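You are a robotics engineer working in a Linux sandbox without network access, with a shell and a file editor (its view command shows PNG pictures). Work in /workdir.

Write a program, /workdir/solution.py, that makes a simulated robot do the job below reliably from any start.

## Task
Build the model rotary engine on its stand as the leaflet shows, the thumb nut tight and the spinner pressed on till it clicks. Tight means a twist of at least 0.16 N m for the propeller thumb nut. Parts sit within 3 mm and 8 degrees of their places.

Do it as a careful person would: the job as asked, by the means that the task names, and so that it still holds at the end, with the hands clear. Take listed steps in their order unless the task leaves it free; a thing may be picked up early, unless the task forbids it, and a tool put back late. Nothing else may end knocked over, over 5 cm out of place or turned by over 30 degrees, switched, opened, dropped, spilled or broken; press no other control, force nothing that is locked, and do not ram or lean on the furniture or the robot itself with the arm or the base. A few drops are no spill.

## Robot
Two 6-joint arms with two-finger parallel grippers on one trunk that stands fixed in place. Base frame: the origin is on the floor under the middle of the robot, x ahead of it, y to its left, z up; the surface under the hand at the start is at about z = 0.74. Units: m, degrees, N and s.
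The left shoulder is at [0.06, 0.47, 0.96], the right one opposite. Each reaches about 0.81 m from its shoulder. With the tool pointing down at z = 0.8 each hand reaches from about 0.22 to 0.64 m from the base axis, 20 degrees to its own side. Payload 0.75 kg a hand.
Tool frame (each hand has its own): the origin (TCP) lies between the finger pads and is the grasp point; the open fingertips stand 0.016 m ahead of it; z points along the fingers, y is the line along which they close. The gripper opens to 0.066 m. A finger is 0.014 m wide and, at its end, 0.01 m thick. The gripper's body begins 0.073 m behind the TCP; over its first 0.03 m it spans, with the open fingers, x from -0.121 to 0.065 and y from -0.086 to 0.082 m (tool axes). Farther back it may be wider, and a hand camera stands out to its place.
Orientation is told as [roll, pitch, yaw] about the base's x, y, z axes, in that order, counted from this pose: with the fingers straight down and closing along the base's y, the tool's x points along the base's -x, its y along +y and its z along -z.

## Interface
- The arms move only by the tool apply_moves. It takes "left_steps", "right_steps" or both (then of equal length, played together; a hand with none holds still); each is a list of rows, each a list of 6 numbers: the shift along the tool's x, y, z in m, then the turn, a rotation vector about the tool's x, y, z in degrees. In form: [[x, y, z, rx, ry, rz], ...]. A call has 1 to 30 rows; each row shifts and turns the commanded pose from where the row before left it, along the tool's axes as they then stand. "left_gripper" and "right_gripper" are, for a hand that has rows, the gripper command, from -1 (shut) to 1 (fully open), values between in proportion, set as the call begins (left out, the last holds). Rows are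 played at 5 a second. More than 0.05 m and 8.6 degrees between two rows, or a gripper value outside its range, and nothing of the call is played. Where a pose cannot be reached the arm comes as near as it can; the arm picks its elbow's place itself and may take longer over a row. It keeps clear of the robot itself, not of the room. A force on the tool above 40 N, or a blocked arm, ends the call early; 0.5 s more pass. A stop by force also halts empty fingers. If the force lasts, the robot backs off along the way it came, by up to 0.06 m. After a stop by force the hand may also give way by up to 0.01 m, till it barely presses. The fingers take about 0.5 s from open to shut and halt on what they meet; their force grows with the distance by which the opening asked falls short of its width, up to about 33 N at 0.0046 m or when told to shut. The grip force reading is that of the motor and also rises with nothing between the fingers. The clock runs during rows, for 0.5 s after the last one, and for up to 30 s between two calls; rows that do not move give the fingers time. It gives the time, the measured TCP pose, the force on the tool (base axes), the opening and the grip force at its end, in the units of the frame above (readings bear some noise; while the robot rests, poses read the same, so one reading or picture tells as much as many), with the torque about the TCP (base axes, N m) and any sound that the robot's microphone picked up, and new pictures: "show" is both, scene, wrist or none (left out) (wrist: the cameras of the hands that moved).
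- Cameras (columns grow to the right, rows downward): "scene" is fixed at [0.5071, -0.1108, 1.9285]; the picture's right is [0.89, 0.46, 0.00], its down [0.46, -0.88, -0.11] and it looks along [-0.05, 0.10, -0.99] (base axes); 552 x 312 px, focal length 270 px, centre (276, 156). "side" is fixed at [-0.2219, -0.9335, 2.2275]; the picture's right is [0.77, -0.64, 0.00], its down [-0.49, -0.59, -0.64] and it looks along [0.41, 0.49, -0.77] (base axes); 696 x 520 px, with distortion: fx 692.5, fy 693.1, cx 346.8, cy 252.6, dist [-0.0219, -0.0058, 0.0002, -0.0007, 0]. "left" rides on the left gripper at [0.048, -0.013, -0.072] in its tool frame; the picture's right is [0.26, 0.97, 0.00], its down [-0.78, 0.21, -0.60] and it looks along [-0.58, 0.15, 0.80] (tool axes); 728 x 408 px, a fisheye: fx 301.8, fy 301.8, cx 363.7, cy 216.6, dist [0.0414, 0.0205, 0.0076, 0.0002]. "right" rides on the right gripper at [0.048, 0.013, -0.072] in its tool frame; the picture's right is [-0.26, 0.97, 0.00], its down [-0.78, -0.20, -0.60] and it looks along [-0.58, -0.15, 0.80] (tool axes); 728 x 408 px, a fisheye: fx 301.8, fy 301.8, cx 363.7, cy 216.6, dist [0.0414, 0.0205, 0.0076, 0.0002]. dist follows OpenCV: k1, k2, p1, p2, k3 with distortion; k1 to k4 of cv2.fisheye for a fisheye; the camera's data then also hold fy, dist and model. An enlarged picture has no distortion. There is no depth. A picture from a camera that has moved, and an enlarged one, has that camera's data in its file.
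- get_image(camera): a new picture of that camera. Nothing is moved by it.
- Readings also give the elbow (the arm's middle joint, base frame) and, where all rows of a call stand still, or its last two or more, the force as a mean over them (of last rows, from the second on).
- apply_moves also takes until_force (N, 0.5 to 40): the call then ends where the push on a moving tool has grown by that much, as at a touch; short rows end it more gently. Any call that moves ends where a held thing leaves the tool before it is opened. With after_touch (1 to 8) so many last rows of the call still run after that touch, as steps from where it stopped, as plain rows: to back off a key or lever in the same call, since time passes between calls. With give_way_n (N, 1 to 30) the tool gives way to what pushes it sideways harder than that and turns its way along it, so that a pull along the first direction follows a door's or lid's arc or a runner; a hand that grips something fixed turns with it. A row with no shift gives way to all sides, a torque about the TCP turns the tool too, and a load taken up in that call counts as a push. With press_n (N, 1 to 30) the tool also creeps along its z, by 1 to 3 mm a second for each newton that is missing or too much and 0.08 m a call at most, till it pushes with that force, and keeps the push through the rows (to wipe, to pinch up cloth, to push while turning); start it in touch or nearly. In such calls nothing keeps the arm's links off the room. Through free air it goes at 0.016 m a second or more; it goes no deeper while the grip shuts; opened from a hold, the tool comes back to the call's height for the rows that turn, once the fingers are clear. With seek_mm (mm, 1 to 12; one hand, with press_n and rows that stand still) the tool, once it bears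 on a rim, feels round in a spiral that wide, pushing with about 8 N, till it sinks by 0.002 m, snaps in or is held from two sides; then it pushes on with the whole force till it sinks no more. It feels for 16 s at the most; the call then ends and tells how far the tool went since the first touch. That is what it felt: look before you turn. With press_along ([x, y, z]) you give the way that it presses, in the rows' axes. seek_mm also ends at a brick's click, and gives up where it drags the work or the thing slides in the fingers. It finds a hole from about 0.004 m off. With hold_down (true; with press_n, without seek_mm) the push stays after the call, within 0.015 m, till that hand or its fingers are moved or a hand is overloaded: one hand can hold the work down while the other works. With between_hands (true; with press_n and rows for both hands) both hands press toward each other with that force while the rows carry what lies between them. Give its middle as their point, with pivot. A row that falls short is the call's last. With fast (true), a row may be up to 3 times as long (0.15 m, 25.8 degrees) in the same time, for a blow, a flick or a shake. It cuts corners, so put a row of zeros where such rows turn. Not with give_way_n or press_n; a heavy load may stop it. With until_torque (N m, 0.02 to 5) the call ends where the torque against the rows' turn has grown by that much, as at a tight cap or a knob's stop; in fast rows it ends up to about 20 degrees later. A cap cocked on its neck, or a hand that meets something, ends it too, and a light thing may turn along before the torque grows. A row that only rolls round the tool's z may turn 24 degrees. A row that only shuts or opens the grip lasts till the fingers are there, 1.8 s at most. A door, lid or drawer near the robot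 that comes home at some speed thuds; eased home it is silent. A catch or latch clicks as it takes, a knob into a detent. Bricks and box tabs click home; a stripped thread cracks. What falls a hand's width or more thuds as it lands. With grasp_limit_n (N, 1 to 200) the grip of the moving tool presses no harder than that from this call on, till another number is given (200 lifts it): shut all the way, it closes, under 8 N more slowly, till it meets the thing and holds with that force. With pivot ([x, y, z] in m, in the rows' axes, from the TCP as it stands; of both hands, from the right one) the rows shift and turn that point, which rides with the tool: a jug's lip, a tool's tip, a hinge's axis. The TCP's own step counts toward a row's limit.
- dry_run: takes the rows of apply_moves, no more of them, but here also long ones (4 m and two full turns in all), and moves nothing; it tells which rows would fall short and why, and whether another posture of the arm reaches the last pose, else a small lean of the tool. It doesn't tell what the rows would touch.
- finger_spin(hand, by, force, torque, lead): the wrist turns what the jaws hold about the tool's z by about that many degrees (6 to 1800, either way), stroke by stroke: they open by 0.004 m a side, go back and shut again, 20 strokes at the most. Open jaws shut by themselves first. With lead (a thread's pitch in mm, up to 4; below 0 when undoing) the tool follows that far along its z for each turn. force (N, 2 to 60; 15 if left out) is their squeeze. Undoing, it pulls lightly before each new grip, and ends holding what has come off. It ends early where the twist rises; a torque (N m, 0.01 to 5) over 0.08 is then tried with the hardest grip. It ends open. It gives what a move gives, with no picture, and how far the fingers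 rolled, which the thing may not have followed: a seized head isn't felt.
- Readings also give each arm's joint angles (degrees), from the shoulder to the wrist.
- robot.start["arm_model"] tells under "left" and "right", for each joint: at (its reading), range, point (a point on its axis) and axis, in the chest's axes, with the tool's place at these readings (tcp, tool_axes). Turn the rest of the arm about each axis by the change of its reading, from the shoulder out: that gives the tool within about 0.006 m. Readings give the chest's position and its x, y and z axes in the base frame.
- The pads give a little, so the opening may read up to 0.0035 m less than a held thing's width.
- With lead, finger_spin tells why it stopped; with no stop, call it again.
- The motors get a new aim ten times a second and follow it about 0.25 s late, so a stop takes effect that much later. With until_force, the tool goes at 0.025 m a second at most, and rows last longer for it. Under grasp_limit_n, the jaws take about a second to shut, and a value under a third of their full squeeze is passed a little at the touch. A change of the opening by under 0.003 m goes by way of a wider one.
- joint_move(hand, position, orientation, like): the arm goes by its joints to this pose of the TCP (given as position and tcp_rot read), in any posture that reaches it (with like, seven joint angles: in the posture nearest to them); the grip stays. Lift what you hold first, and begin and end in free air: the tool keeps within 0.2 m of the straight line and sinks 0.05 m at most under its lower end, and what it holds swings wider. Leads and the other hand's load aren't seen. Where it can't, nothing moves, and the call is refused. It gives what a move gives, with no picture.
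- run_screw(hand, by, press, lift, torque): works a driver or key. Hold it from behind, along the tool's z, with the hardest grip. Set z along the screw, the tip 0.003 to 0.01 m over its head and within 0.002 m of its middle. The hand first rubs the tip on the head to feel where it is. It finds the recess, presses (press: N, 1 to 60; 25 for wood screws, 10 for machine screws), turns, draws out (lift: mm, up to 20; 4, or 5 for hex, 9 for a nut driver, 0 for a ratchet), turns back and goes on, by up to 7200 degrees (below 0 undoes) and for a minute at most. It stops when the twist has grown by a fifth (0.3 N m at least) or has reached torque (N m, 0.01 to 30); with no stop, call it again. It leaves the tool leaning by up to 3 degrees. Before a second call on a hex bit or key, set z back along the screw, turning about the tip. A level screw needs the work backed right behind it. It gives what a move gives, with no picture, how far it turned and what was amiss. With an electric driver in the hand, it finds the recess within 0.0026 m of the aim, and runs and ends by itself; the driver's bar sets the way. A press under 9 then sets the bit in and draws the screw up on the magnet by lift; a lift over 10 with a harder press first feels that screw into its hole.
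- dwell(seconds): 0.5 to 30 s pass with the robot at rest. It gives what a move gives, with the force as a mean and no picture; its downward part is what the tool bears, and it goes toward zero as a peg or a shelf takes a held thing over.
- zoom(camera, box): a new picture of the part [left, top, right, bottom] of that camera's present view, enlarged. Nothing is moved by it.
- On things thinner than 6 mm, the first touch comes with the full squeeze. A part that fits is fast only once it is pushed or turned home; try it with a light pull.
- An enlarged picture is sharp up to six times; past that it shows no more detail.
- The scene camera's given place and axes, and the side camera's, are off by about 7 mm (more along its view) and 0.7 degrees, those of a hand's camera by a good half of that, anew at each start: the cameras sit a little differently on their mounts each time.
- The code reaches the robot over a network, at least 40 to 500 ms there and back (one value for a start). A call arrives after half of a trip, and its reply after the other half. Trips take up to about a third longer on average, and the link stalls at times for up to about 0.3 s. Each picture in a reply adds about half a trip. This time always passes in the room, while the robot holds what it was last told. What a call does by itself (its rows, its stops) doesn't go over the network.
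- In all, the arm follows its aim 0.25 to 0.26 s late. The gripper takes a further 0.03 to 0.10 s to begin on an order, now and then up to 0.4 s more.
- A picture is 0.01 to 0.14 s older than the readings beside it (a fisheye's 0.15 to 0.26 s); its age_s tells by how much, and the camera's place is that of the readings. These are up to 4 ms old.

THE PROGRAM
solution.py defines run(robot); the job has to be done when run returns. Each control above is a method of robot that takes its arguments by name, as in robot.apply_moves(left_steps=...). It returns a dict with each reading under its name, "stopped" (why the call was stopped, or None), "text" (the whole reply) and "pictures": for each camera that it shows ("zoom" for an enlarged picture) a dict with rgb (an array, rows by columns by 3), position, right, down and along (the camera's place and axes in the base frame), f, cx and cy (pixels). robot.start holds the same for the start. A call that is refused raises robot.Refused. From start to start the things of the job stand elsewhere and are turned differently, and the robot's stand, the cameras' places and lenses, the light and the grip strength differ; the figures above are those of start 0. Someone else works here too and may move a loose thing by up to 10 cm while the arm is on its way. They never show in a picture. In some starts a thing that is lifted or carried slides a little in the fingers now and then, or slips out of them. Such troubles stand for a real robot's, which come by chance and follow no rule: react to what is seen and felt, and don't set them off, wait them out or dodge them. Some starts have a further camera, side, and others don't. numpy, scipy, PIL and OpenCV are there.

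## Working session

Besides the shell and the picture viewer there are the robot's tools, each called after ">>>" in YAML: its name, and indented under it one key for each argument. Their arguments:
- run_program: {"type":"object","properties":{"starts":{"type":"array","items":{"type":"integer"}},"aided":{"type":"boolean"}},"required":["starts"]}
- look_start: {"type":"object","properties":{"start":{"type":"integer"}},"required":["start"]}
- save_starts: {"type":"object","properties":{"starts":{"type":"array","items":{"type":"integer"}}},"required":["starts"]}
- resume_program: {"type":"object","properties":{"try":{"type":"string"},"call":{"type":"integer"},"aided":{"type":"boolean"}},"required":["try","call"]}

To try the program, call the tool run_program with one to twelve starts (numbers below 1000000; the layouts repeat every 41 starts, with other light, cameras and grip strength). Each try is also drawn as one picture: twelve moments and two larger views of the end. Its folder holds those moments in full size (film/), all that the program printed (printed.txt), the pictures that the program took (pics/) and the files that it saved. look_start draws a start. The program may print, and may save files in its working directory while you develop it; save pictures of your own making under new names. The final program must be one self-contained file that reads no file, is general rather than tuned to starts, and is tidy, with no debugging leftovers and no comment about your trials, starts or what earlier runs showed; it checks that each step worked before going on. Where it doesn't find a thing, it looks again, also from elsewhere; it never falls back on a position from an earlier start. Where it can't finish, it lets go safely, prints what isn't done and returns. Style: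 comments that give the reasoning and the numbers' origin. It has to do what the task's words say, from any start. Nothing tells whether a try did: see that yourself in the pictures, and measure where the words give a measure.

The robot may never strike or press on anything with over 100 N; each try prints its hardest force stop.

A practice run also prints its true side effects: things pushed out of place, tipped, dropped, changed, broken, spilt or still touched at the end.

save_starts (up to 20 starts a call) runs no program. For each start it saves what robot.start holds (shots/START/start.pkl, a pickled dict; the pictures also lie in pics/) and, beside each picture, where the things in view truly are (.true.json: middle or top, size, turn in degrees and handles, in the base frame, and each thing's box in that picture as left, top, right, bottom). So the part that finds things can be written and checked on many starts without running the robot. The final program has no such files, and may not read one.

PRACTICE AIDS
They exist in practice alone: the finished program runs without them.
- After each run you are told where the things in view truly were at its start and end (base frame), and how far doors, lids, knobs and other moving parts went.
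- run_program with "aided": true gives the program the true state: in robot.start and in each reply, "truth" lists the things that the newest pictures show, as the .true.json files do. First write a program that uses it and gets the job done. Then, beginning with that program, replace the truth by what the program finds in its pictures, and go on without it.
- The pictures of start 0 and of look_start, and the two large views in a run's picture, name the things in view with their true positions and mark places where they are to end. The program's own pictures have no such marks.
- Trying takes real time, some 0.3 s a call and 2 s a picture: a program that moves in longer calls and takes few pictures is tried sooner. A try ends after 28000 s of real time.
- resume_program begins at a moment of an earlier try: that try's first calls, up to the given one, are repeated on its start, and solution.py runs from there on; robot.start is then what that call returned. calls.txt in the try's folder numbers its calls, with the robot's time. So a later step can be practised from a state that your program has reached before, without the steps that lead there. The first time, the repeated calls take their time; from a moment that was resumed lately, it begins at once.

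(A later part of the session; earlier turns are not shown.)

```bash
cd /workdir; cat src/k_build.py src/l_top.py
```

```text
from j_hands import *

# ---------------------------------------------------------------- building the engine

SEATED = 1.8 * MM       # well within the 3 mm that are asked for
Pending = collections.namedtuple('Pending', 'thing on_reference reference rise')


class Builder(Hands):

    def __init__(self, robot):
        super().__init__(robot)
        self.pending = None     # the part that has been brought to the model, but isn't known to be seated yet

    def on_axis(self, height):
        return apply(self.stand.pose, Z * height * MM)

    def above(self, T):
        """How far the held thing is above a pose."""
        return self.carried().pose[2, 3] - T[2, 3]

    def look_at_grip(self):
        return self.find_grip([self.holder.zoom_on(extent(self.carried(), 10 * MM))])

    # ---- into a slot or onto the shaft

    def line_up(self, at, reference, focus, anchor, within):
        """Holds the thing just above its way in, measuring and correcting till the pictures agree.

        at gives the thing's pose at a height above that, by the model's place as last seen.
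        """
        arm, before, unseen = self.holder, None, 0
        for _ in range(4):
            seen = self.relate(reference, focus, anchor)
            unseen += not seen
            if unseen > 2:
                raise Trouble('the %s and the %s do not show together' % (self.held.kind.name, reference.kind.name))
            T = self.tool_for(at(4))
            arm.settle(T, within, 2 * MM, 0.8 * DEG)
            self.check(arm)
            log(' over', gap(at(0), self.carried().pose) / U, seen, level=1)  #dev
            if seen and before is not None and norm(gap(before, T) / np.r_[[1 * MM] * 3, [1.5 * DEG] * 3]) < 1:
                return
            before = T

    def enter(self, at, reference, focus, depth, doubt):
        """Lowers the held thing so many millimetres into its way in, and makes sure that it went.

        What lands on a rim either holds the hand up or tips between the fingers, which only a picture tells.
        The other hand's camera is unsure along its line of sight, by doubt, so further tries vary the aim that way.
        """
        arm, anchor = self.holder, reference.pose
        sight = unit((self.other(arm).camera()[:3, 3] - focus.mean(0)) * [1, 1, 0])
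        self.take_bearings(arm)
        for aside in np.array([0, 1, -1, 0, 2, -2])[:, None] * doubt * sight:
            def aim(height):
                return shifted(at(height), aside)

            self.line_up(aim, reference, focus, anchor, 0.45 * MM)
            self.guide = at(0)
            arm.sink(self.tool_for(aim(-depth)), (0.4 * depth + 0.8) * MM, 0.7 * MM)
            self.check(arm)
            felt = gap(at(0), self.carried().pose) / U  #dev
            self.look_at_grip()
            log(' entry', felt[:3], 'seen', gap(at(0), self.carried().pose) / U)  #dev
            if self.above(at(0)) < -0.55 * depth * MM:
                return
            arm.follow(arm.line(self.tool_for(at(8)), 4 * MM) or [arm.q], still=2)
        raise Trouble('the %s does not find its way in' % self.held.kind.name)

    def slide_down(self, T):
        """Takes the held thing down what guides it to a pose, and rocks it a little where it sticks."""
        arm = self.holder
        for _ in range(3):
            stalls = 0
            while self.above(T) > 0.7 * MM and stalls < 3:
                left = self.above(T)
                # A push that is held back must not turn sideways, or friction wedges the part on its guide.
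                push = -Z * (0.5 + min(left / (8 * MM), 1.5) + 1.5 * stalls)
                low = shifted(T, Z * max(left - (2 if stalls else 7) * MM, 0))
                rocks = np.array([[1, 0, 2], [0, 1, -2], [-1, 0, 2], [0, -1, -2]] * bool(stalls) + [[0, 0, 0]]) * 0.8 * DEG * stalls
                arm.follow([arm.toward(self.tool_for(nudged(low, np.r_[0, 0, 0, rock])), arm.q) for rock in rocks.repeat(2, 0)], push=push)
                self.check(arm)
                stalls = stalls + 1 if left - self.above(T) < 0.3 * min(left, 8 * MM) else 0
                log('   slide', gap(T, self.carried().pose) / U, stalls, level=1)  #dev
            self.look_at_grip()
            log(' down', gap(T, self.carried().pose) / U)  #dev
            if self.above(T) < SEATED:
                return

    def thread(self, goal, depth=8):
        """Threads the held disc onto the shaft, or the mounting ring onto the rods. Returns the goal's pose."""
        arm, kind, on_stand = self.holder, self.held.kind, inv(self.stand.pose) @ goal.pose
        entry = ROD_TOP if kind is RING else SHAFT_TOP

        def at(height):
            return self.stand.pose @ pose(Z * (entry + height) * MM, on_stand[:3, :3])

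        self.go(arm, self.tool_for(at(SHAFT_TOP + 14 - entry)))
        self.pending = Pending(self.held, pose(Z * kind.seat, on_stand[:3, :3]), self.stand, SHAFT_TOP * MM - kind.seat)
        focus = np.array([self.on_axis(entry - drop) for drop in range(0, 32, 2)])
        self.watch(arm, focus, [self.tool_for(at(4)), self.tool_for(goal.pose)], kind.sketch)
        if kind is RING:
            self.guide = at(0)
            arm.follow(arm.line(self.tool_for(at(14)), 8 * MM) or [arm.q], learn=True, still=2)
        self.enter(at, self.stand, focus, depth, 1 * MM)
        return self.stand.pose @ on_stand

    def bring_disc(self, kind):
        goal = self.fetch(kind, next(iter(self.bench.loose(kind)), None), seats_on_shaft(self.stand, kind))
        T = self.thread(goal)
        self.slide_down(T)
        self.let_go(shifted(T, Z * (kind.seat - T[2, 3])))

    def best_cylinder(self, goal):
        """The loose cylinder that is easiest to bring to a slot, as far as is known."""
        loose, best = self.bench.loose(CYLINDER), None
        for thing in loose:
            move = choose(self.bench, self.arms, thing, [goal], limit=best[0] - 0.3 if best else 8)
            best = (move.cost, thing) if move else best
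        if best:
            return best[1]
        wanted = choose(self.bench, self.arms, Thing(CYLINDER, pose(Z), None), [goal], picking=False)
        return min(loose, key=lambda thing: norm(thing.middle - (wanted.arm.shoulder if wanted else 0)), default=None)

    def bring_cylinder(self, slot):
        case = self.bench.all(CRANKCASE)[0]
        goal = slot_goal(case, slot)
        self.fetch(CYLINDER, self.best_cylinder(goal), [goal])
        arm = self.holder

        def at(height):     # the slots are 16 mm deep
            return shifted(slot_pose(case.pose, slot), (16 + height) * MM * Z)

        self.go(arm, self.tool_for(at(12)))
        self.pending = Pending(self.held, slot_pose(np.eye(4), slot), case, 18 * MM)
        flange = apply(at(0), np.array([[x, y, z] for x in (-1, 6) for y in (-7, 0, 7) for z in (-7, 2, 12)]) * MM)
        self.watch(arm, flange, [self.tool_for(at(4)), self.tool_for(at(-16))])
        self.enter(at, case, extent(case, 2 * MM), 4, 0.25 * MM)
        self.slide_down(at(-16))
        self.let_go(at(-16))

    # ---- making sure

    def find_placed(self, pending, at_once):
        """Looks for a part at its seat or somewhat above. Returns its height above the seat, or None.

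        at_once begins with the cameras where they are.
        """
        thing, reference, rise = pending.thing, pending.reference, pending.rise
        seat, fit = reference.pose @ pending.on_reference, Thing(thing.kind, thing.pose, None)
        about = reference.middle if thing.kind is CYLINDER else self.on_axis(SHAFT_TOP - 10)
        points = np.concatenate([extent(Thing(thing.kind, shifted(seat, Z * up), None), 8 * MM) for up in (0, rise)] + [[about + Z * 15 * MM]])
        for near in (True, False)[not at_once:]:
            views = [arm.zoom_on(points) for arm in self.arms] if near else self.look_round(points)
            for view in views:
                self.align(view, reference, about, [(thing.kind.sketch, seat)])
            others, fits = [self.occluders(view, thing) for view in views], []
            for up in np.arange(0, rise + 3 * MM, 6 * MM) if views else ():
                fit = Thing(thing.kind, shifted(seat, Z * up), None)
                fit.slide_to_fit(views, others, Z[None], 3 * MM)
                fits.append((fit.seen(views, width=0.7 * MM, others=others) + 0.05 * (up == 0), up, fit))
            if fits:
                fit = max(fits)[2]
                for reach in (2 * MM, 1 * MM):
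                    fit.spread = spread_of(0.7 * MM, np.array([1.5, 1.5, 2]) * DEG)
                    shares = [fit.measure(view, reach, hiding) for view, hiding in zip(views, others)]
                log(' placed', gap(seat, fit.pose) / U, np.array(shares))  #dev
                for view in views: show('placed', view, fit)  #dev
                height = fit.pose[2, 3] - seat[2, 3]
                # It takes better evidence to grasp a part again than to leave it be.
                if max(shares) > 0.42 and (height < SEATED or not near or min(shares) > 0.42):
                    thing.pose = fit.pose if height > SEATED else seat
                    return height
        return None

    def seat_again(self, pending):
        """Takes hold of a part that has stuck on its way down, and slides it on."""
        thing, seat = pending.thing, pending.reference.pose @ pending.on_reference
        goals = [Goal(shifted(seat, Z * slide * MM), slide / 2, 0) for slide in (0, 4, 8, 16, 28)
                 if slide * MM < thing.pose[2, 3] - seat[2, 3] - 1 * MM]
        move = choose(self.bench, self.arms, thing, goals)
        if move is None:
            raise Trouble('the %s has stuck where no hand can take it' % thing.kind.name)
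        self.grasp(move.arm, thing, move.grasp)
        self.guide = seat
        self.look_at_grip()
        self.slide_down(move.goal.pose)
        self.let_go(seat)

    def fit(self, bring, *arguments):
        """Brings a part to the model, unless a slip has left it there, and sees to it that it is seated."""
        height = self.pending and self.find_placed(self.pending, False)
        if height is None:
            self.pending = None
            bring(*arguments)
            height = self.find_placed(self.pending, True)
        for _ in range(3):
            if height is None or height < SEATED:       # it can't have left its guide, even if it doesn't show
                self.pending.thing.placed, self.pending = True, None
                return
            self.seat_again(self.pending)
            height = self.find_placed(self.pending, False)
        raise Trouble('the %s does not go down to its seat' % self.pending.thing.kind.name)

    def attempt(self, step, *arguments):
        """Does a step, and after a mishap begins it anew."""
        self.bench.setbacks = 0
        for mishaps in itertools.count():
            try:
                if mishaps:
                    self.pending = None if self.holder and not self.slipped() else self.pending
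                    self.recover()
                    self.find_stand()
                return step(*arguments)
            except (Trouble, self.robot.Refused) as trouble:
                log('TROUBLE', trouble)  #dev
                self.bench.setbacks += 1
                if mishaps == 5:
                    raise
from k_build import *

# ---------------------------------------------------------------- the thumb nut and the spinner


class Finisher(Builder):

    def centred(self, height, yaw):
        return pose(self.stand.pose[:3, 3] * [1, 1, 0] + Z * height, turn(Z * yaw))

    def swing_of(self, arm, grasp, yaws):
        """The longest run of these yaws through which a hand can turn the nut, high or low on the thread."""
        poses = np.array([[self.centred(height, yaw) @ grasp for yaw in yaws] for height in (NUT.seat, SHAFT_TOP * MM)])
        good = np.all(arm.strain(poses) < 3, 0)
        good[1:] &= np.abs(np.diff(arm.rough(poses), axis=1)).max((0, 2)) < 12 * DEG
        space = Space(self.bench, arm, self.bench.all(NUT))
        good[good] = [space.hand(T, 44 * MM) > 1.5 * MM for T in poses[0][good]]
        runs = [list(run) for ok, run in itertools.groupby(range(len(yaws)), good.__getitem__) if ok]
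        return yaws[max(runs, key=len, default=[])]

    def best_swing(self):
        """The hand, the grasp and the yaws that give the longest strokes."""
        options = []
        for arm, pitch, flip in itertools.product(self.arms, np.arange(0, 51, 5) * DEG, (0, np.pi)):
            grasp = gripping(np.array([6 * np.sin(pitch), 0, 4.5 + 5 * np.sin(pitch)]) * MM, turn(-Y * pitch) @ HAND_DOWN @ turn(Z * flip))
            yaws = self.swing_of(arm, grasp, np.arange(220, -221, -5) * DEG)
            spare = max(len(yaws) - 41, 0) // 2
            options.append((arm, grasp, yaws[spare:len(yaws) - spare]))
        return max(options, key=lambda option: len(option[2]))

    def swing(self, arm, grasp, height, yaws, **options):
        arm.follow([arm.solve(self.centred(height, yaw) @ grasp, 0) for yaw in yaws], **options)

    def height_of(self, thing, arm, low, high):
        """How high a part sits on the shaft, by one hand's camera; None if it doesn't show."""
        view = arm.zoom_on(np.concatenate([extent(Thing(thing.kind, self.centred(height, 0), None), 10 * MM) for height in (low, high)]))
        hiding = self.occluders(view, thing)
        fit = Thing(thing.kind, self.centred((low + high) / 2, 0), None)
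        across = unit(np.cross(Z, view.pose[:3, 3] - fit.middle))
        fit.slide_to_fit([view], [hiding], np.array([Z, across * 3 * MM / ((high - low) / 2)]), (high - low) / 2)
        fit.spread = spread_of(0.5 * MM, 0.5 * DEG)
        share = fit.measure(view, 1 * MM, hiding)
        log('  height', thing.kind.name, (fit.pose[:3, 3] - self.stand.pose[:3, 3]) / MM, '%.2f' % share); show('h', view, fit)  #dev
        return fit.pose[2, 3] if share > 0.35 else None
```

>>> run_program:
  starts: [48,43,124,206,214,209]
  aided: true

```text
start 48: the program ran to its end; ended at 133 s after 62 calls; force stops 0; side effects: none; picture: runs/027_start48/film.png
truly, at the start (base frame, m): mounting ring middle [0.62, 0.222, 0.755], turned -90.0 degrees; intake pipe ring middle [0.589, 0.405, 0.757], turned 35.0 degrees; crankcase middle [0.585, -0.149, 0.759], turned -90.0 degrees; finned cylinder middle [0.434, 0.478, 0.754], turned 7.0 degrees; finned cylinder middle [0.341, 0.437, 0.763], turned -103.0 degrees; finned cylinder middle [0.35, 0.255, 0.763], turned 34.0 degrees; finned cylinder middle [0.38, 0.414, 0.763], turned -90.0 degrees; finned cylinder middle [0.522, 0.168, 0.763], turned 154.0 degrees; finned cylinder middle [0.351, 0.156, 0.763], turned -56.0 degrees; finned cylinder middle [0.298, 0.403, 0.763], turned 97.0 degrees; finned cylinder middle [0.51, 0.257, 0.763], turned 8.0 degrees; finned cylinder middle [0.381, 0.024, 0.763], turned 79.0 degrees; crankcase cover middle [0.444, -0.138, 0.754], turned -81.0 degrees; push rod ring middle [0.636, -0.326, 0.756], turned 170.0 degrees; propeller boss middle [0.42, -0.25, 0.754], turned -90.0 degrees; wooden propeller middle [0.31, -0.046, 0.756], turned 88.0 degrees
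truly, at the end (base frame, m): mounting ring middle [0.62, 0.222, 0.755], turned -90.0 degrees; intake pipe ring middle [0.589, 0.405, 0.757], turned 35.0 degrees; crankcase middle [0.585, -0.149, 0.759], turned -90.0 degrees; finned cylinder middle [0.434, 0.478, 0.754], turned 7.0 degrees; finned cylinder middle [0.341, 0.437, 0.763], turned -103.0 degrees; finned cylinder middle [0.35, 0.255, 0.763], turned 34.0 degrees; finned cylinder middle [0.38, 0.414, 0.763], turned -90.0 degrees; finned cylinder middle [0.522, 0.168, 0.763], turned 154.0 degrees; finned cylinder middle [0.351, 0.156, 0.763], turned -56.0 degrees; finned cylinder middle [0.298, 0.403, 0.763], turned 97.0 degrees; finned cylinder middle [0.51, 0.257, 0.763], turned 8.0 degrees; finned cylinder middle [0.381, 0.024, 0.763], turned 79.0 degrees; crankcase cover middle [0.444, -0.138, 0.754], turned -81.0 degrees; push rod ring middle [0.636, -0.326, 0.756], turned 170.0 degrees; propeller boss middle [0.42, -0.25, 0.754], turned -90.0 degrees; wooden propeller middle [0.31, -0.046, 0.756], turned 88.0 degrees
^^^^^^^^^^^^^^^^^^^^
  File "/workdir/src/j_hands.py", line 121, in shift
    self.check(arm)
    ~~~~~~~~~~^^^^^
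  File "/workdir/src/j_hands.py", line 113, in check
    raise Trouble('the %s slipped out of the fingers' % self.held.kind.name)
c_arm.Trouble: the thumb nut slipped out of the fingers

start 43: the program ran to its end; ended at 803 s after 386 calls; force stops 0; side effects: rotary spinner is still touched; picture: runs/027_start43/film.png
truly, at the start (base frame, m): mounting ring middle [0.563, 0.152, 0.755], turned -23.0 degrees; intake pipe ring middle [0.636, 0.364, 0.757], turned 67.0 degrees; crankcase middle [0.585, -0.149, 0.759], turned -90.0 degrees; finned cylinder middle [0.289, 0.486, 0.749], turned 37.0 degrees; finned cylinder middle [0.297, 0.304, 0.763], turned -64.0 degrees; finned cylinder middle [0.298, -0.087, 0.763], turned -107.0 degrees; finned cylinder middle [0.475, 0.26, 0.763], turned 102.0 degrees; finned cylinder middle [0.393, 0.225, 0.763], turned 11.0 degrees; finned cylinder middle [0.452, 0.187, 0.763], turned 84.0 degrees; finned cylinder middle [0.455, 0.466, 0.76], turned -134.0 degrees; finned cylinder middle [0.493, 0.331, 0.763], turned -10.0 degrees; finned cylinder middle [0.391, 0.406, 0.763], turned -80.0 degrees; crankcase cover middle [0.416, -0.096, 0.754], turned -103.0 degrees; push rod ring middle [0.602, -0.363, 0.756], turned -26.0 degrees; propeller boss middle [0.488, -0.188, 0.754], turned -141.0 degrees; wooden propeller middle [0.388, 0.052, 0.757], turned 96.0 degrees
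truly, at the end (base frame, m): mounting ring middle [0.563, 0.152, 0.755], turned -23.0 degrees; intake pipe ring middle [0.636, 0.364, 0.757], turned 67.0 degrees; crankcase middle [0.585, -0.149, 0.759], turned -90.0 degrees; finned cylinder middle [0.289, 0.486, 0.749], turned 37.0 degrees; finned cylinder middle [0.297, 0.304, 0.763], turned -64.0 degrees; finned cylinder middle [0.298, -0.087, 0.763], turned -108.0 degrees; finned cylinder middle [0.474, 0.26, 0.763], turned 102.0 degrees; finned cylinder middle [0.393, 0.225, 0.763], turned 11.0 degrees; finned cylinder middle [0.451, 0.187, 0.763], turned 84.0 degrees; finned cylinder middle [0.455, 0.469, 0.759], turned -138.0 degrees; finned cylinder middle [0.493, 0.331, 0.763], turned -10.0 degrees; finned cylinder middle [0.391, 0.406, 0.763], turned -80.0 degrees; crankcase cover middle [0.416, -0.096, 0.754], turned -103.0 degrees; push rod ring middle [0.602, -0.363, 0.756], turned -26.0 degrees; propeller boss middle [0.488, -0.188, 0.754], turned -141.0 degrees; wooden propeller middle [0.387, 0.052, 0.757], turned 95.0 degrees

start 124: the program ran to its end; ended at 1898 s after 1096 calls; force stops 0; side effects: none; picture: runs/027_start124/film.png
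truly, at the start (base frame, m): mounting ring middle [0.605, 0.138, 0.755], turned 4.0 degrees; intake pipe ring middle [0.576, 0.407, 0.757], turned -101.0 degrees; crankcase middle [0.545, -0.197, 0.759], turned 2.0 degrees; finned cylinder middle [0.437, 0.344, 0.763], turned -3.0 degrees; finned cylinder middle [0.318, 0.232, 0.763], turned -133.0 degrees; finned cylinder middle [0.511, 0.145, 0.763], turned 38.0 degrees; finned cylinder middle [0.366, 0.459, 0.763], turned 98.0 degrees; finned cylinder middle [0.419, 0.131, 0.763], turned 60.0 degrees; finned cylinder middle [0.378, 0.302, 0.763], turned 88.0 degrees; finned cylinder middle [0.404, 0.381, 0.763], turned -4.0 degrees; finned cylinder middle [0.497, 0.277, 0.763], turned 180.0 degrees; finned cylinder middle [0.613, 0.041, 0.763], turned -105.0 degrees; crankcase cover middle [0.446, -0.133, 0.754], turned -32.0 degrees; push rod ring middle [0.647, -0.332, 0.756], turned -95.0 degrees; propeller boss middle [0.482, -0.309, 0.754], turned 44.0 degrees; wooden propeller middle [0.342, 0.025, 0.765], turned -90.0 degrees
truly, at the end (base frame, m): mounting ring middle [0.496, 0.021, 0.781], turned -123.0 degrees; intake pipe ring middle [0.496, 0.019, 0.795], turned -98.0 degrees; crankcase middle [0.496, 0.021, 0.813], turned 22.0 degrees; finned cylinder middle [0.437, 0.344, 0.763], turned -3.0 degrees; finned cylinder middle [0.318, 0.232, 0.763], turned -133.0 degrees; finned cylinder middle [0.511, 0.145, 0.763], turned 38.0 degrees; finned cylinder middle [0.365, 0.462, 0.761], turned 96.0 degrees; finned cylinder middle [0.419, 0.13, 0.763], turned 60.0 degrees; finned cylinder middle [0.378, 0.302, 0.763], turned 88.0 degrees; finned cylinder middle [0.404, 0.381, 0.763], turned -4.0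 degrees; finned cylinder middle [0.497, 0.277, 0.763], turned 180.0 degrees; finned cylinder middle [0.613, 0.041, 0.763], turned -105.0 degrees; crankcase cover middle [0.497, 0.022, 0.828], turned -98.0 degrees; push rod ring middle [0.496, 0.019, 0.84], turned -98.0 degrees; propeller boss middle [0.497, 0.021, 0.852], turned -53.0 degrees; wooden propeller middle [0.497, 0.021, 0.864], turned 165.0 degrees
DEG),0,24*MM) for y in range(0,360,10)])
  File "/workdir/src/j_hands.py", line 462, in fetch
    thing = self.look_for(kind, thing)
  File "/workdir/src/j_hands.py", line 234, in look_for
    raise Trouble('the %s is nowhere to be seen' % kind.name)
c_arm.Trouble: the spinner is nowhere to be seen

start 206: the program ran to its end; ended at 3012 s after 1963 calls; force stops 5, the hardest at 50 N; side effects: none; picture: runs/027_start206/film.png
truly, at the start (base frame, m): mounting ring middle [0.605, 0.138, 0.755], turned 4.0 degrees; intake pipe ring middle [0.576, 0.407, 0.757], turned -101.0 degrees; crankcase middle [0.545, -0.197, 0.759], turned 2.0 degrees; finned cylinder middle [0.437, 0.344, 0.763], turned -3.0 degrees; finned cylinder middle [0.318, 0.232, 0.763], turned -133.0 degrees; finned cylinder middle [0.511, 0.145, 0.763], turned 38.0 degrees; finned cylinder middle [0.366, 0.459, 0.763], turned 98.0 degrees; finned cylinder middle [0.419, 0.131, 0.763], turned 60.0 degrees; finned cylinder middle [0.378, 0.302, 0.763], turned 88.0 degrees; finned cylinder middle [0.404, 0.381, 0.763], turned -4.0 degrees; finned cylinder middle [0.497, 0.277, 0.763], turned 180.0 degrees; finned cylinder middle [0.613, 0.041, 0.763], turned -105.0 degrees; crankcase cover middle [0.446, -0.133, 0.754], turned -32.0 degrees; push rod ring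 middle [0.647, -0.332, 0.756], turned -95.0 degrees; propeller boss middle [0.482, -0.309, 0.754], turned 44.0 degrees; wooden propeller middle [0.342, 0.025, 0.765], turned -90.0 degrees
truly, at the end (base frame, m): mounting ring middle [0.506, 0.026, 0.781], turned -115.0 degrees; intake pipe ring middle [0.505, 0.024, 0.795], turned -89.0 degrees; crankcase middle [0.504, 0.025, 0.813], turned 31.0 degrees; finned cylinder middle [0.437, 0.345, 0.763], turned -3.0 degrees; finned cylinder middle [0.318, 0.232, 0.763], turned -133.0 degrees; finned cylinder middle [0.511, 0.146, 0.763], turned 38.0 degrees; finned cylinder middle [0.55, 0.053, 0.818], turned 31.0 degrees; finned cylinder middle [0.405, -0.109, 0.759], turned 53.0 degrees; finned cylinder middle [0.378, 0.302, 0.763], turned 88.0 degrees; finned cylinder middle [0.404, 0.382, 0.763], turned -4.0 degrees; finned cylinder middle [0.497, 0.277, 0.763], turned 180.0 degrees; finned cylinder middle [0.613, 0.041, 0.763], turned -105.0 degrees; crankcase cover middle [0.446, -0.133, 0.754], turned -32.0 degrees; push rod ring middle [0.647, -0.332, 0.756], turned -95.0 degrees; propeller boss middle [0.482, -0.309, 0.754], turned 44.0 degrees; wooden propeller middle [0.358, 0.022, 0.764], turned -115.0 degrees
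^^^^^^^^^^^^^^^^^^^^
  File "/workdir/src/j_hands.py", line 102, in travel
    self.check(arm)
    ~~~~~~~~~~^^^^^
  File "/workdir/src/j_hands.py", line 113, in check
    raise Trouble('the %s slipped out of the fingers' % self.held.kind.name)
c_arm.Trouble: the cylinder slipped out of the fingers

start 214: the program ran to its end; ended at 712 s after 445 calls; force stops 4, the hardest at 54 N; side effects: rotary pipes is still touched; picture: runs/027_start214/film.png
truly, at the start (base frame, m): mounting ring middle [0.567, 0.161, 0.755], turned 2.0 degrees; intake pipe ring middle [0.558, 0.348, 0.757], turned -90.0 degrees; crankcase middle [0.431, -0.15, 0.759], turned 167.0 degrees; finned cylinder middle [0.364, 0.474, 0.754], turned -11.0 degrees; finned cylinder middle [0.337, 0.241, 0.763], turned -179.0 degrees; finned cylinder middle [0.303, 0.404, 0.763], turned -50.0 degrees; finned cylinder middle [0.449, 0.483, 0.754], turned 179.0 degrees; finned cylinder middle [0.323, 0.321, 0.763], turned -148.0 degrees; finned cylinder middle [0.523, 0.483, 0.754], turned -85.0 degrees; finned cylinder middle [0.426, 0.351, 0.763], turned -56.0 degrees; finned cylinder middle [0.491, 0.197, 0.763], turned -122.0 degrees; finned cylinder middle [0.42, 0.426, 0.763], turned 85.0 degrees; crankcase cover middle [0.55, -0.242, 0.754], turned -18.0 degrees; push rod ring middle [0.542, -0.392, 0.756], turned 2.0 degrees; propeller boss middle [0.385, -0.385, 0.754], turned -105.0 degrees; wooden propeller middle [0.342, 0.025, 0.765], turned -90.0 degrees
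truly, at the end (base frame, m): mounting ring middle [0.504, 0.026, 0.781], turned 13.0 degrees; intake pipe ring middle [0.39, 0.261, 0.758], turned 33.0 degrees; crankcase middle [0.431, -0.15, 0.759], turned 167.0 degrees; finned cylinder middle [0.364, 0.474, 0.754], turned -11.0 degrees; finned cylinder middle [0.329, 0.271, 0.759], turned 167.0 degrees; finned cylinder middle [0.303, 0.404, 0.763], turned -50.0 degrees; finned cylinder middle [0.449, 0.483, 0.754], turned 179.0 degrees; finned cylinder middle [0.323, 0.321, 0.763], turned -148.0 degrees; finned cylinder middle [0.523, 0.483, 0.754], turned -85.0 degrees; finned cylinder middle [0.426, 0.35, 0.763], turned -56.0 degrees; finned cylinder middle [0.491, 0.197, 0.763], turned -122.0 degrees; finned cylinder middle [0.421, 0.426, 0.763], turned 85.0 degrees; crankcase cover middle [0.55, -0.243, 0.754], turned -18.0 degrees; push rod ring middle [0.542, -0.392, 0.756], turned 2.0 degrees; propeller boss middle [0.385, -0.385, 0.754], turned -105.0 degrees; wooden propeller middle [0.342, 0.025, 0.765], turned -90.0 degrees
c/j_hands.py", line 264, in pick
    self.grasp(arm, thing, grasp)
    ~~~~~~~~~~^^^^^^^^^^^^^^^^^^^
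  File "/workdir/src/j_hands.py", line 253, in grasp
    raise Trouble('the fingers do not get down beside the %s' % kind.name)
c_arm.Trouble: the fingers do not get down beside the intake pipe ring

start 209: the program ran to its end; ended at 2844 s after 2206 calls; force stops 0; side effects: rotary plate is still touched; picture: runs/027_start209/film.png
truly, at the start (base frame, m): mounting ring middle [0.439, 0.454, 0.755], turned 132.0 degrees; intake pipe ring middle [0.653, 0.446, 0.757], turned 103.0 degrees; crankcase middle [0.585, -0.049, 0.759], turned -90.0 degrees; finned cylinder middle [0.382, 0.383, 0.763], turned -175.0 degrees; finned cylinder middle [0.326, 0.264, 0.763], turned -177.0 degrees; finned cylinder middle [0.373, 0.11, 0.763], turned 93.0 degrees; finned cylinder middle [0.44, 0.582, 0.754], turned 1.0 degrees; finned cylinder middle [0.46, 0.242, 0.763], turned -69.0 degrees; finned cylinder middle [0.308, 0.376, 0.763], turned -144.0 degrees; finned cylinder middle [0.333, 0.527, 0.763], turned -99.0 degrees; finned cylinder middle [0.454, 0.341, 0.763], turned 18.0 degrees; finned cylinder middle [0.511, 0.572, 0.76], turned 95.0 degrees; crankcase cover middle [0.485, -0.054, 0.754], turned -90.0 degrees; push rod ring middle [0.582, -0.292, 0.756], turned -122.0 degrees; propeller boss middle [0.333, -0.171, 0.754], turned 87.0 degrees; wooden propeller middle [0.394, -0.091, 0.756], turned -89.0 degrees
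truly, at the end (base frame, m): mounting ring middle [0.506, 0.123, 0.781], turned -78.0 degrees; intake pipe ring middle [0.508, 0.124, 0.795], turned 29.0 degrees; crankcase middle [0.506, 0.125, 0.813], turned -89.0 degrees; finned cylinder middle [0.508, 0.071, 0.818], turned -89.0 degrees; finned cylinder middle [0.558, 0.115, 0.818], turned -9.0 degrees; finned cylinder middle [0.455, 0.113, 0.818], turned -169.0 degrees; finned cylinder middle [0.523, 0.173, 0.818], turned 71.0 degrees; finned cylinder middle [0.487, 0.172, 0.818], turned 111.0 degrees; finned cylinder middle [0.551, 0.151, 0.818], turned 31.0 degrees; finned cylinder middle [0.541, 0.085, 0.818], turned -49.0 degrees; finned cylinder middle [0.474, 0.083, 0.818], turned -129.0 degrees; finned cylinder middle [0.461, 0.148, 0.818], turned 151.0 degrees; crankcase cover middle [0.507, 0.123, 0.828], turned 149.0 degrees; push rod ring middle [0.509, 0.124, 0.84], turned 30.0 degrees; propeller boss middle [0.506, 0.124, 0.852], turned 97.0 degrees; wooden propeller middle [0.507, 0.123, 0.864], turned -60.0 degrees
ver()
    ~~~~~~~~~~~~^^
  File "/workdir/src/j_hands.py", line 431, in recover
    self.put_down()
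    ~~~~~~~~~~~~~^^
  File "/workdir/src/j_hands.py", line 438, in put_down
    raise Trouble('there is no free spot for the %s' % thing.kind.name)
c_arm.Trouble: there is no free spot for the washer
```

```bash
cd /workdir; cat lg.sh; ./lg.sh '027*start43' 1 . | cut -c1-200 | head -150
```

```text
#!/bin/bash
# lg.sh run maxlevel [grep]
for d in $(ls -d /workdir/runs/$1); do echo "## $d"; awk -F'|' -v m=${2:-0} '!/^[0-9]\|/ || $1<=m' $d/log.txt | sed 's/^[0-9]|//; s/  */ /g; s/\[ /[/g; s/ \]/]/g' | grep -E "${3:-.}"; done
## /workdir/runs/027_start43
42|75 stand [505.12 20.2 0.09] yaw 30 tilt 0 merit 0.71
42|75 mounting ring [563.3 147.09 0.2] yaw -0 tilt 0 merit 0.80
42|75 intake pipe ring [635.2 357.09 -0.03] yaw 67 tilt 0 merit 0.69
42|75 propeller [387.81 47.3 0.5] yaw 95 tilt 1 merit 0.70
42|75 push rod ring [600.23 -366.66 0.06] yaw 94 tilt 0 merit 0.89
42|75 crankcase [585.27 -154.76 0.09] yaw 30 tilt 0 merit 0.75
42|75 crankcase cover [416.33 -101.8 -0.5] yaw 17 tilt 0 merit 0.76
42|75 propeller boss [488.24 -192.55 -0.18] yaw -2 tilt 1 merit 0.75
42|75 cylinder [366.55 215.87 10.5] yaw 10 tilt 0 merit 0.82
42|75 cylinder [283.65 325.86 1.5] yaw -64 tilt 0 merit 0.81
42|75 cylinder [387.28 427.63 10.5] yaw -80 tilt 0 merit 0.81
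42|75 cylinder [480.43 228.5 10.5] yaw 102 tilt 0 merit 0.81
42|75 cylinder [467.08 330.2 10.5] yaw -10 tilt 0 merit 0.80
42|75 cylinder [449.27 155.29 10.5] yaw 84 tilt 0 merit 0.79
42|75 cylinder [305.47 -64.72 1.5] yaw -108 tilt 0 merit 0.79
42|75 cylinder [475.35 479.22 10.5] yaw -136 tilt 0 merit 0.76
42|75 cylinder [268.89 464.37 1.5] yaw 36 tilt 0 merit 0.73
42|75 thumb nut [412.23 -245.61 0.82] yaw 0 tilt 1 merit 0.80
42|75 washer [420.22 -334.6 8.82] yaw -0 tilt 0 merit 0.88
42|75 spinner [369.45 -387.02 -0.18] yaw 0 tilt 0 merit 0.43
42|75 pedestal [342.05 20.18 0.08] yaw -0 tilt 0 merit 0.62
42|75 peg [614.87 428.06 -0.03] yaw 0 tilt 0 merit 0.51
42|75 peg [554.69 -309.49 -1.51] yaw 0 tilt 0 merit 0.39
42|75 peg [557.42 345.44 -1.37] yaw -0 tilt 0 merit 0.36
42|75 == checkpoint survey 42 cpu 48
45|109 bearings right True [-0.1 0.13 -0.07 0.02 -0.01 0.02] [-0.26 0.05 0.09 0.05 -0.02 -0.01]
50|114 bearings right True [-0.14 -0. -0.27 -0.02 0.05 0.04] [-0.17 -0.23 0.07 0. 0.05 0.06]
52|116 inspect thumb nut [412.74 -245.94 0.87] z [-0.02 0.03 1.] merit 0.85
52|116 choose thumb nut right cost 0.7 z [0.1 -0.56 -0.82] tip [1. -3. 7.] at [505. 20. 148.] roll 0 2
55|124 bearings right True [0.12 0.2 0.19 0.04 -0.06 0.06] [-0.04 0.01 0.09 0.02 -0.02 0.05]
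57|125 before [-0.32 -0.09 0.03 -0.29 -0.22 0.01] share 0.85
63|131 at grasp [0.64 0.35 0.52 -0.5 0.38 0.32]
64|133 shut 28.3 32.8 [0.25 0.2 -0.18 -0.5 0.37 0.49]
67|136 grip [-0.05 -0.35 -0.48 -0.64 -0.3 0.06] [0.86 0.86] opening 28.3 [0.72 -3.09 7.81]
67|136 choose thumb nut right cost 0.1 z [0.09 -0.56 -0.82] tip [1. -3. 8.] at [505. 20. 148.] roll 0 1
69|147 watch [-0.38 0.87 0.32] 0.28 own [-0.76 -0.65] hidden 0.00
73|154 bearings right True [-0.06 0.08 0.13 0.01 0.01 0.01] [0.04 0.23 -0.07 0.01 0.01 0.04]
79|159 grip [0.06 0.05 -0.22 -0.07 0.03 -0.01] [0.85 0.85] opening 28.3 [0.72 -3. 8.04]
79|159 align left [-0.5 -0.38 0.39] share 0.85
79|159 grip [0.02 0.02 0. 0.19 -0.15 -0.] [0.84 0.84] opening 28.3 [0.72 -3.01 8.02]
79|159 model [0.17 -0.18 0.25 0.04] [0.75 0.36]
83|164 over [0.07 -0.4 3.67 -0.09 -0.12 -0.12] True
89|168 grip [-0.06 -0.04 0.28 -0.18 0.16 0.] [0.84 0.84] opening 28.3 [0.71 -3.04 8.]
89|168 align left [-0.46 -0.17 -0.89] share 0.83
89|168 grip [0. 0.01 -0. 0.06 -0.02 0.01] [0.84 0.84] opening 28.3 [0.71 -3.04 8.]
89|168 model [0.45 -0.15 0.65 0.] [0.67 0.49]
89|168 over [-0.29 0.06 4.72 -0.05 -0.1 -0.05] True
97|176 grip [-0.01 -0.03 0.65 -0.1 0. -0.02] [0.84 0.84] opening 28.3 [0.72 -3.05 8.01]
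97|176 entry [-0.51 0.01 -6.93] seen [-0.44 -0.14 -6.27 0.34 -0.71 0.34]
97|176 == checkpoint nut 97 cpu 55
98|177 push 1 144.75925960303184
99|179 push 2 144.26413456455552
100|180 push 3 138.78201090362074
103|182 height thumb nut [-1.57 -0.61 137.43] 0.82
103|182 first swing 45
104|187 tq 0.13 axis 0.18 lagtq -7.88 F [-10.1 -13. 5.2] op 28.2 grip 32.1 None
107|189 height thumb nut [-0.61 -0.21 133.53] 0.71
109|192 swing left [0.57 0. -0.82] 10.0 -100.0
111|208 watch [-0.01 -0.97 0.26] 0.28 own [-0.95 -0.32] hidden 0.58
115|215 bearings left False [0. 0. 0. 0. 0. 0.] [88.12 412.86 131.1 33.67 38.92 -75.42]
119|219 height thumb nut [0.54 -0.01 135.1] 0.78
121|226 stroke 0 110 tq 0.09 axis 0.09 lagtq 0.06 F | tq 0.11 axis 0.14 lagtq -4.17 F [-10. 5.7 -0.5] op 28.7 grip 12.6 dz -3.0
125|240 stroke 1 220 tq 0.02 axis 0.00 lagtq 2.84 F | tq 0.12 axis 0.15 lagtq -5.60 F [-12.2 5.4 1.2] op 29.1 grip 11.6 dz -1.6
130|249 height thumb nut [0.28 0.01 134.14] 0.76
132|256 stroke 2 330 tq 0.10 axis 0.10 lagtq -1.65 F | tq 0.08 axis 0.11 lagtq -4.40 F [-13.3 7.6 1.7] op 29.2 grip 12.4 dz -0.3
136|269 stroke 3 440 tq 0.05 axis 0.06 lagtq -4.66 F | tq 0.11 axis 0.14 lagtq -5.83 F [-14.2 8.4 1.8] op 28.5 grip 11.4 dz 0.5
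141|278 height thumb nut [0.64 -0.01 133.5] 0.78
143|285 stroke 4 550 tq 0.08 axis 0.08 lagtq -1.80 F | tq 0.10 axis 0.11 lagtq -8.06 F [-12.8 6.1 0.5] op 28.3 grip 12.4 dz -0.5
147|300 stroke 5 660 tq -0.14 axis -0.16 lagtq 1.74 F | tq 0.09 axis 0.11 lagtq -1.36 F [-13.1 7.1 0.7] op 28.9 grip 12.0 dz -1.4
152|308 height thumb nut [0.76 0.03 132.91] 0.75
154|315 stroke 6 770 tq 0.15 axis 0.16 lagtq -1.47 F | tq 0.13 axis 0.14 lagtq -3.70 F [-13. 6.1 0.9] op 28.4 grip 12.7 dz -0.6
158|330 stroke 7 880 tq -0.10 axis -0.14 lagtq -3.53 F | tq 0.10 axis 0.11 lagtq -3.41 F [-11. 4.7 0.4] op 28.8 grip 12.4 dz -2.0
163|338 height thumb nut [0.66 0.03 131.72] 0.76
165|347 stroke 8 990 tq 0.00 axis -0.01 lagtq -0.33 F | tq 0.13 axis 0.15 lagtq -6.93 F [-10.6 5.6 0.9] op 29.3 grip 12.2 dz -1.4
169|361 stroke 9 1101 tq -0.04 axis -0.10 lagtq 0.53 F | tq 0.09 axis 0.11 lagtq -3.14 F [-12.2 6.4 1.3] op 28.7 grip 12.2 dz -2.9
173|368 height thumb nut [0.61 0. 131.03] 0.74
175|376 stroke 10 1210 tq -0.10 axis -0.12 lagtq -1.91 F | tq 0.11 axis 0.13 lagtq -5.18 F [-11.7 5.3 2.] op 29.4 grip 11.4 dz -2.5
179|390 stroke 11 1320 tq -0.06 axis -0.08 lagtq 3.07 F | tq 0.10 axis 0.13 lagtq -10.74 F [-10.4 4.6 -0.5] op 29.7 grip 12.2 dz -5.7
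183|398 height thumb nut [0.55 -0. 130.34] 0.72
185|407 stroke 12 1430 tq -0.11 axis -0.16 lagtq -1.63 F | tq 0.10 axis 0.13 lagtq -4.51 F [-12.1 6.4 1.4] op 28.7 grip 11.4 dz -4.9
189|421 stroke 13 1540 tq 0.00 axis -0.01 lagtq 2.22 F | tq 0.11 axis 0.14 lagtq -5.09 F [-13.1 4.9 0.6] op 29.3 grip 12.1 dz -5.7
193|429 height thumb nut [0.54 -0.02 129.54] 0.73
195|437 stroke 14 1650 tq 0.01 axis -0.00 lagtq -0.11 F | tq 0.12 axis 0.15 lagtq -4.23 F [-13.6 7.1 0.7] op 29.2 grip 12.1 dz -3.4
199|450 stroke 15 1760 tq 0.02 axis 0.01 lagtq -0.03 F | tq 0.11 axis 0.14 lagtq -1.29 F [-15.4 8.8 2.4] op 28.7 grip 11.5 dz -3.4
203|458 height thumb nut [0.6 -0.02 128.77] 0.74
205|466 stroke 16 1870 tq -0.09 axis -0.12 lagtq -4.70 F | tq 0.08 axis 0.09 lagtq 0.91 F [-12.8 7.2 0.7] op 28.9 grip 13.4 dz -2.9
209|481 stroke 17 1980 tq -0.09 axis -0.15 lagtq -6.45 F | tq 0.08 axis 0.12 lagtq 0.70 F [-12.5 7.4 1.4] op 29.4 grip 12.7 dz -2.6
213|488 height thumb nut [0.68 -0.01 128.04] 0.76
215|496 stroke 18 2091 tq 0.05 axis 0.04 lagtq -1.46 F | tq 0.14 axis 0.15 lagtq -4.16 F [-10.7 4.9 1.] op 28.4 grip 13.2 dz -2.6
219|511 stroke 19 2200 tq -0.14 axis -0.19 lagtq -5.36 F | tq 0.22 axis 0.28 lagtq -1.32 F [-13.9 8.7 0.8] op 29.2 grip 14.6 dz -4.9
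223|519 height thumb nut [0.75 -0.01 127.63] 0.74
225|528 stroke 20 2310 tq 0.07 axis 0.06 lagtq 0.53 F | tq 0.26 axis 0.32 lagtq -3.33 F [-14.4 9.2 1.5] op 29.4 grip 14.7 dz -6.0
229|544 stroke 21 2419 tq -0.05 axis -0.06 lagtq 1.24 F | tq 0.24 axis 0.31 lagtq -1.06 F [-13.7 9. 1.1] op 29.4 grip 15.6 dz -5.1
233|551 height thumb nut [0.74 -0. 127.63] 0.69
235|561 stroke 22 2529 tq -0.07 axis -0.08 lagtq -1.60 F | tq 0.25 axis 0.30 lagtq -5.44 F [-14.3 7.8 0.2] op 29.3 grip 15.1 dz -5.2
239|575 stroke 23 2638 tq 0.08 axis 0.09 lagtq -3.51 F | tq 0.26 axis 0.31 lagtq -6.52 F [-13.9 8.4 0.6] op 29.2 grip 15.1 dz -5.3
243|582 height thumb nut [0.77 0. 127.63] 0.75
245|591 stroke 24 2747 tq -0.14 axis -0.18 lagtq -3.66 F | tq 0.27 axis 0.33 lagtq -3.63 F [-15.3 9.6 1.1] op 29.2 grip 14.1 dz -5.0
249|606 stroke 25 2856 tq -0.07 axis -0.11 lagtq -0.71 F | tq 0.30 axis 0.37 lagtq -8.38 F [-13.6 7.7 1.] op 29.3 grip 14.1 dz -4.5
253|613 height thumb nut [0.79 0. 127.63] 0.74
255|618 !! [] stopped in row 4 (left hand): the torque grew by the amount asked; the commanded pose is now the measured one
255|618 stroke 26 2873 tq -0.18 axis -0.22 lagtq -3.06 F | tq -0.05 axis -0.06 lagtq -2.29 F [-6.4 7.4 -3.1] op 28.9 grip 13.1 dz -1.8
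255|618 clock: 618.6
left_position: [0.5086, 0.0315, 0.8965]
left_tcp_rot: [2.7, -33.7, -9.8]
left_wrist_force: [-6.4, 7.4, -3.1]
left_torque: [-0.09, -0.05, -0.05]
left_opening: 0.0289
left_gripper_force: 13.1
left_joint angles: [51.8, 44.9, 0.0, 58.2, -29.3, 56.1, 54.9]
left_elbow: [0.2191, 0.2728, 1.1299
258|621 height thumb nut [-0.53 0.04 127.42] 0.82
260|627 shut tq 0.09 axis 0.09 lagtq 3.10 F [0.9 0.3 1.9] op 0.0 grip 25.7
261|628 tighten 1.5 1.6 tq 0.10 axis 0.04 lagtq -5.96 F [12.5 -11.8 2.7] op 0.0 grip 25.9
262|629 tighten 3.0 2.8 tq 0.09 axis 0.03 lagtq -5.57 F [12.7 -13. 3.5] op 0.0 grip 26.1
263|631 tighten 4.5 4.4 tq 0.11 axis 0.05 lagtq -3.82 F [13.2 -12.8 3.2] op 0.0 grip 25.5
264|632 tighten 6.0 5.9 tq 0.09 axis 0.03 lagtq -3.55 F [12.7 -13.1 2.6] op 0.0 grip 25.4
265|633 tighten 7.5 7.6 tq 0.01 axis -0.04 lagtq -3.67 F [11.6 -10.7 1.4] op 0.0 grip 25.3
266|635 tighten 9.0 9.1 tq 0.10 axis 0.03 lagtq -2.78 F [14.4 -13.6 2.2] op 0.0 grip 25.7
267|636 tighten 10.5 10.9 tq -0.08 axis -0.11 lagtq -0.67 F [9.1 -5.5 -0.5] op 0.0 grip 25.4
268|637 tighten 12.0 12.1 tq 0.16 axis 0.07 lagtq 0.09 F [12.6 -9.6 8.4] op 0.0 grip 25.8
269|638 tighten 13.5 13.4 tq 0.09 axis -0.05 lagtq 0.10 F [14.6 -13. 0.7] op 0.0 grip 25.5
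270|640 tighten 15.0 14.8 tq 0.11 axis 0.08 lagtq -1.33 F [4.8 -1.5 6.6] op 0.0 grip 25.9
271|641 tighten 16.5 16.0 tq 0.12 axis -0.01 lagtq -1.57 F [15.4 -11.6 0.1] op 0.0 grip 25.9
272|642 tighten 18.0 17.6 tq 0.14 axis 0.01 lagtq -2.43 F [15.2 -12.3 -0.9] op 0.0 grip 26.0
273|644 tighten 19.5 19.4 tq 0.00 axis -0.12 lagtq 0.12 F [14.4 -10.1 -1.7] op 0.0 grip 26.2
274|645 tighten 21.0 20.8 tq 0.10 axis 0.04 lagtq -0.87 F [7.8 -4.4 9.2] op 0.0 grip 25.5
275|646 tighten 22.5 22.4 tq 0.16 axis 0.03 lagtq 0.14 F [16.3 -13.9 -1.5] op 0.0 grip 25.4
276|648 tighten 24.0 23.6 tq 0.12 axis 0.05 lagtq -0.15 F [10.3 -6. 8.2] op 0.0 grip 25.6
277|649 tighten 25.5 25.3 tq 0.10 axis -0.00 lagtq -0.10 F [14.2 -9.9 -0.8] op 0.0 grip 25.6
278|650 tighten 27.0 26.8 tq 0.03 axis 0.02 lagtq -0.23 F [3.8 1.2 7.3] op 0.0 grip 26.2
279|651 tighten 28.5 28.0 tq 0.10 axis -0.02 lagtq -0.92 F [15.6 -12.6 0.6] op 0.0 grip 25.7
280|653 tighten 30.0 30.0 tq 0.09 axis 0.05 lagtq -0.14 F [6.4 -3.3 8.] op 0.0 grip 26.0
281|654 tighten 31.5 31.3 tq 0.08 axis -0.04 lagtq -0.85 F [15.8 -11.8 0.7] op 0.0 grip 25.6
282|655 tighten 33.0 32.7 tq 0.08 axis -0.02 lagtq 0.24 F [12.2 -9.3 9.5] op 0.0 grip 25.6
283|657 tighten 34.5 34.0 tq 0.13 axis 0.02 lagtq -0.41 F [14.8 -11.1 8.9] op 0.0 grip 25.3
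284|658 tighten 36.0 35.7 tq 0.12 axis 0.03 lagtq 0.13 F [15.1 -12.5 -0.1] op 0.0 grip 25.6
285|659 tighten 37.5 37.2 tq 0.11 axis 0.09 lagtq 0.76 F [5.3 -1.6 2.6] op 0.0 grip 25.5
286|661 tighten 39.0 38.6 tq 0.13 axis 0.05 lagtq 0.21 F [14. -10.6 6.9] op 0.0 grip 26.0
287|662 tighten 40.5 40.5 tq 0.09 axis 0.01 lagtq 0.11 F [14.1 -10.8 8.3] op 0.0 grip 26.4
288|663 tighten 42.0 41.6 tq 0.13 axis 0.07 lagtq -0.64 F [10.6 -7.8 5.8] op 0.0 grip 25.7
289|664 tighten 43.5 43.0 tq 0.08 axis 0.02 lagtq -1.64 F [13.3 -9.7 2.7] op 0.0 grip 25.7
292|667 height thumb nut [-2.92 0.04 126.89] 0.66
294|673 shut tq -0.06 axis -0.08 lagtq -1.59 F [-5.6 6.5 0.9] op 27.6 grip 33.3
295|674 tighten 1.5 1.4 tq 0.08 axis 0.11 lagtq -5.08 F [9.4 -12.8 -2.7] op 27.5 grip 33.1
296|675 tighten 3.0 3.0 tq 0.22 axis 0.26 lagtq -2.89 F [14.2 -19.1 -1.4] op 27.1 grip 33.1
297|676 tighten 4.5 4.2 tq 0.16 axis 0.19 lagtq -3.50 F [13. -17.1 -2.] op 27.2 grip 32.8
298|678 tighten 6.0 5.8 tq 0.26 axis 0.31 lagtq -3.20 F [14.3 -17.7 -2.4] op 26.7 grip 32.8
299|679 tighten 7.5 7.4 tq 0.24 axis 0.31 lagtq -2.62 F [13.5 -18.9 -1.9] op 26.6 grip 33.0
```

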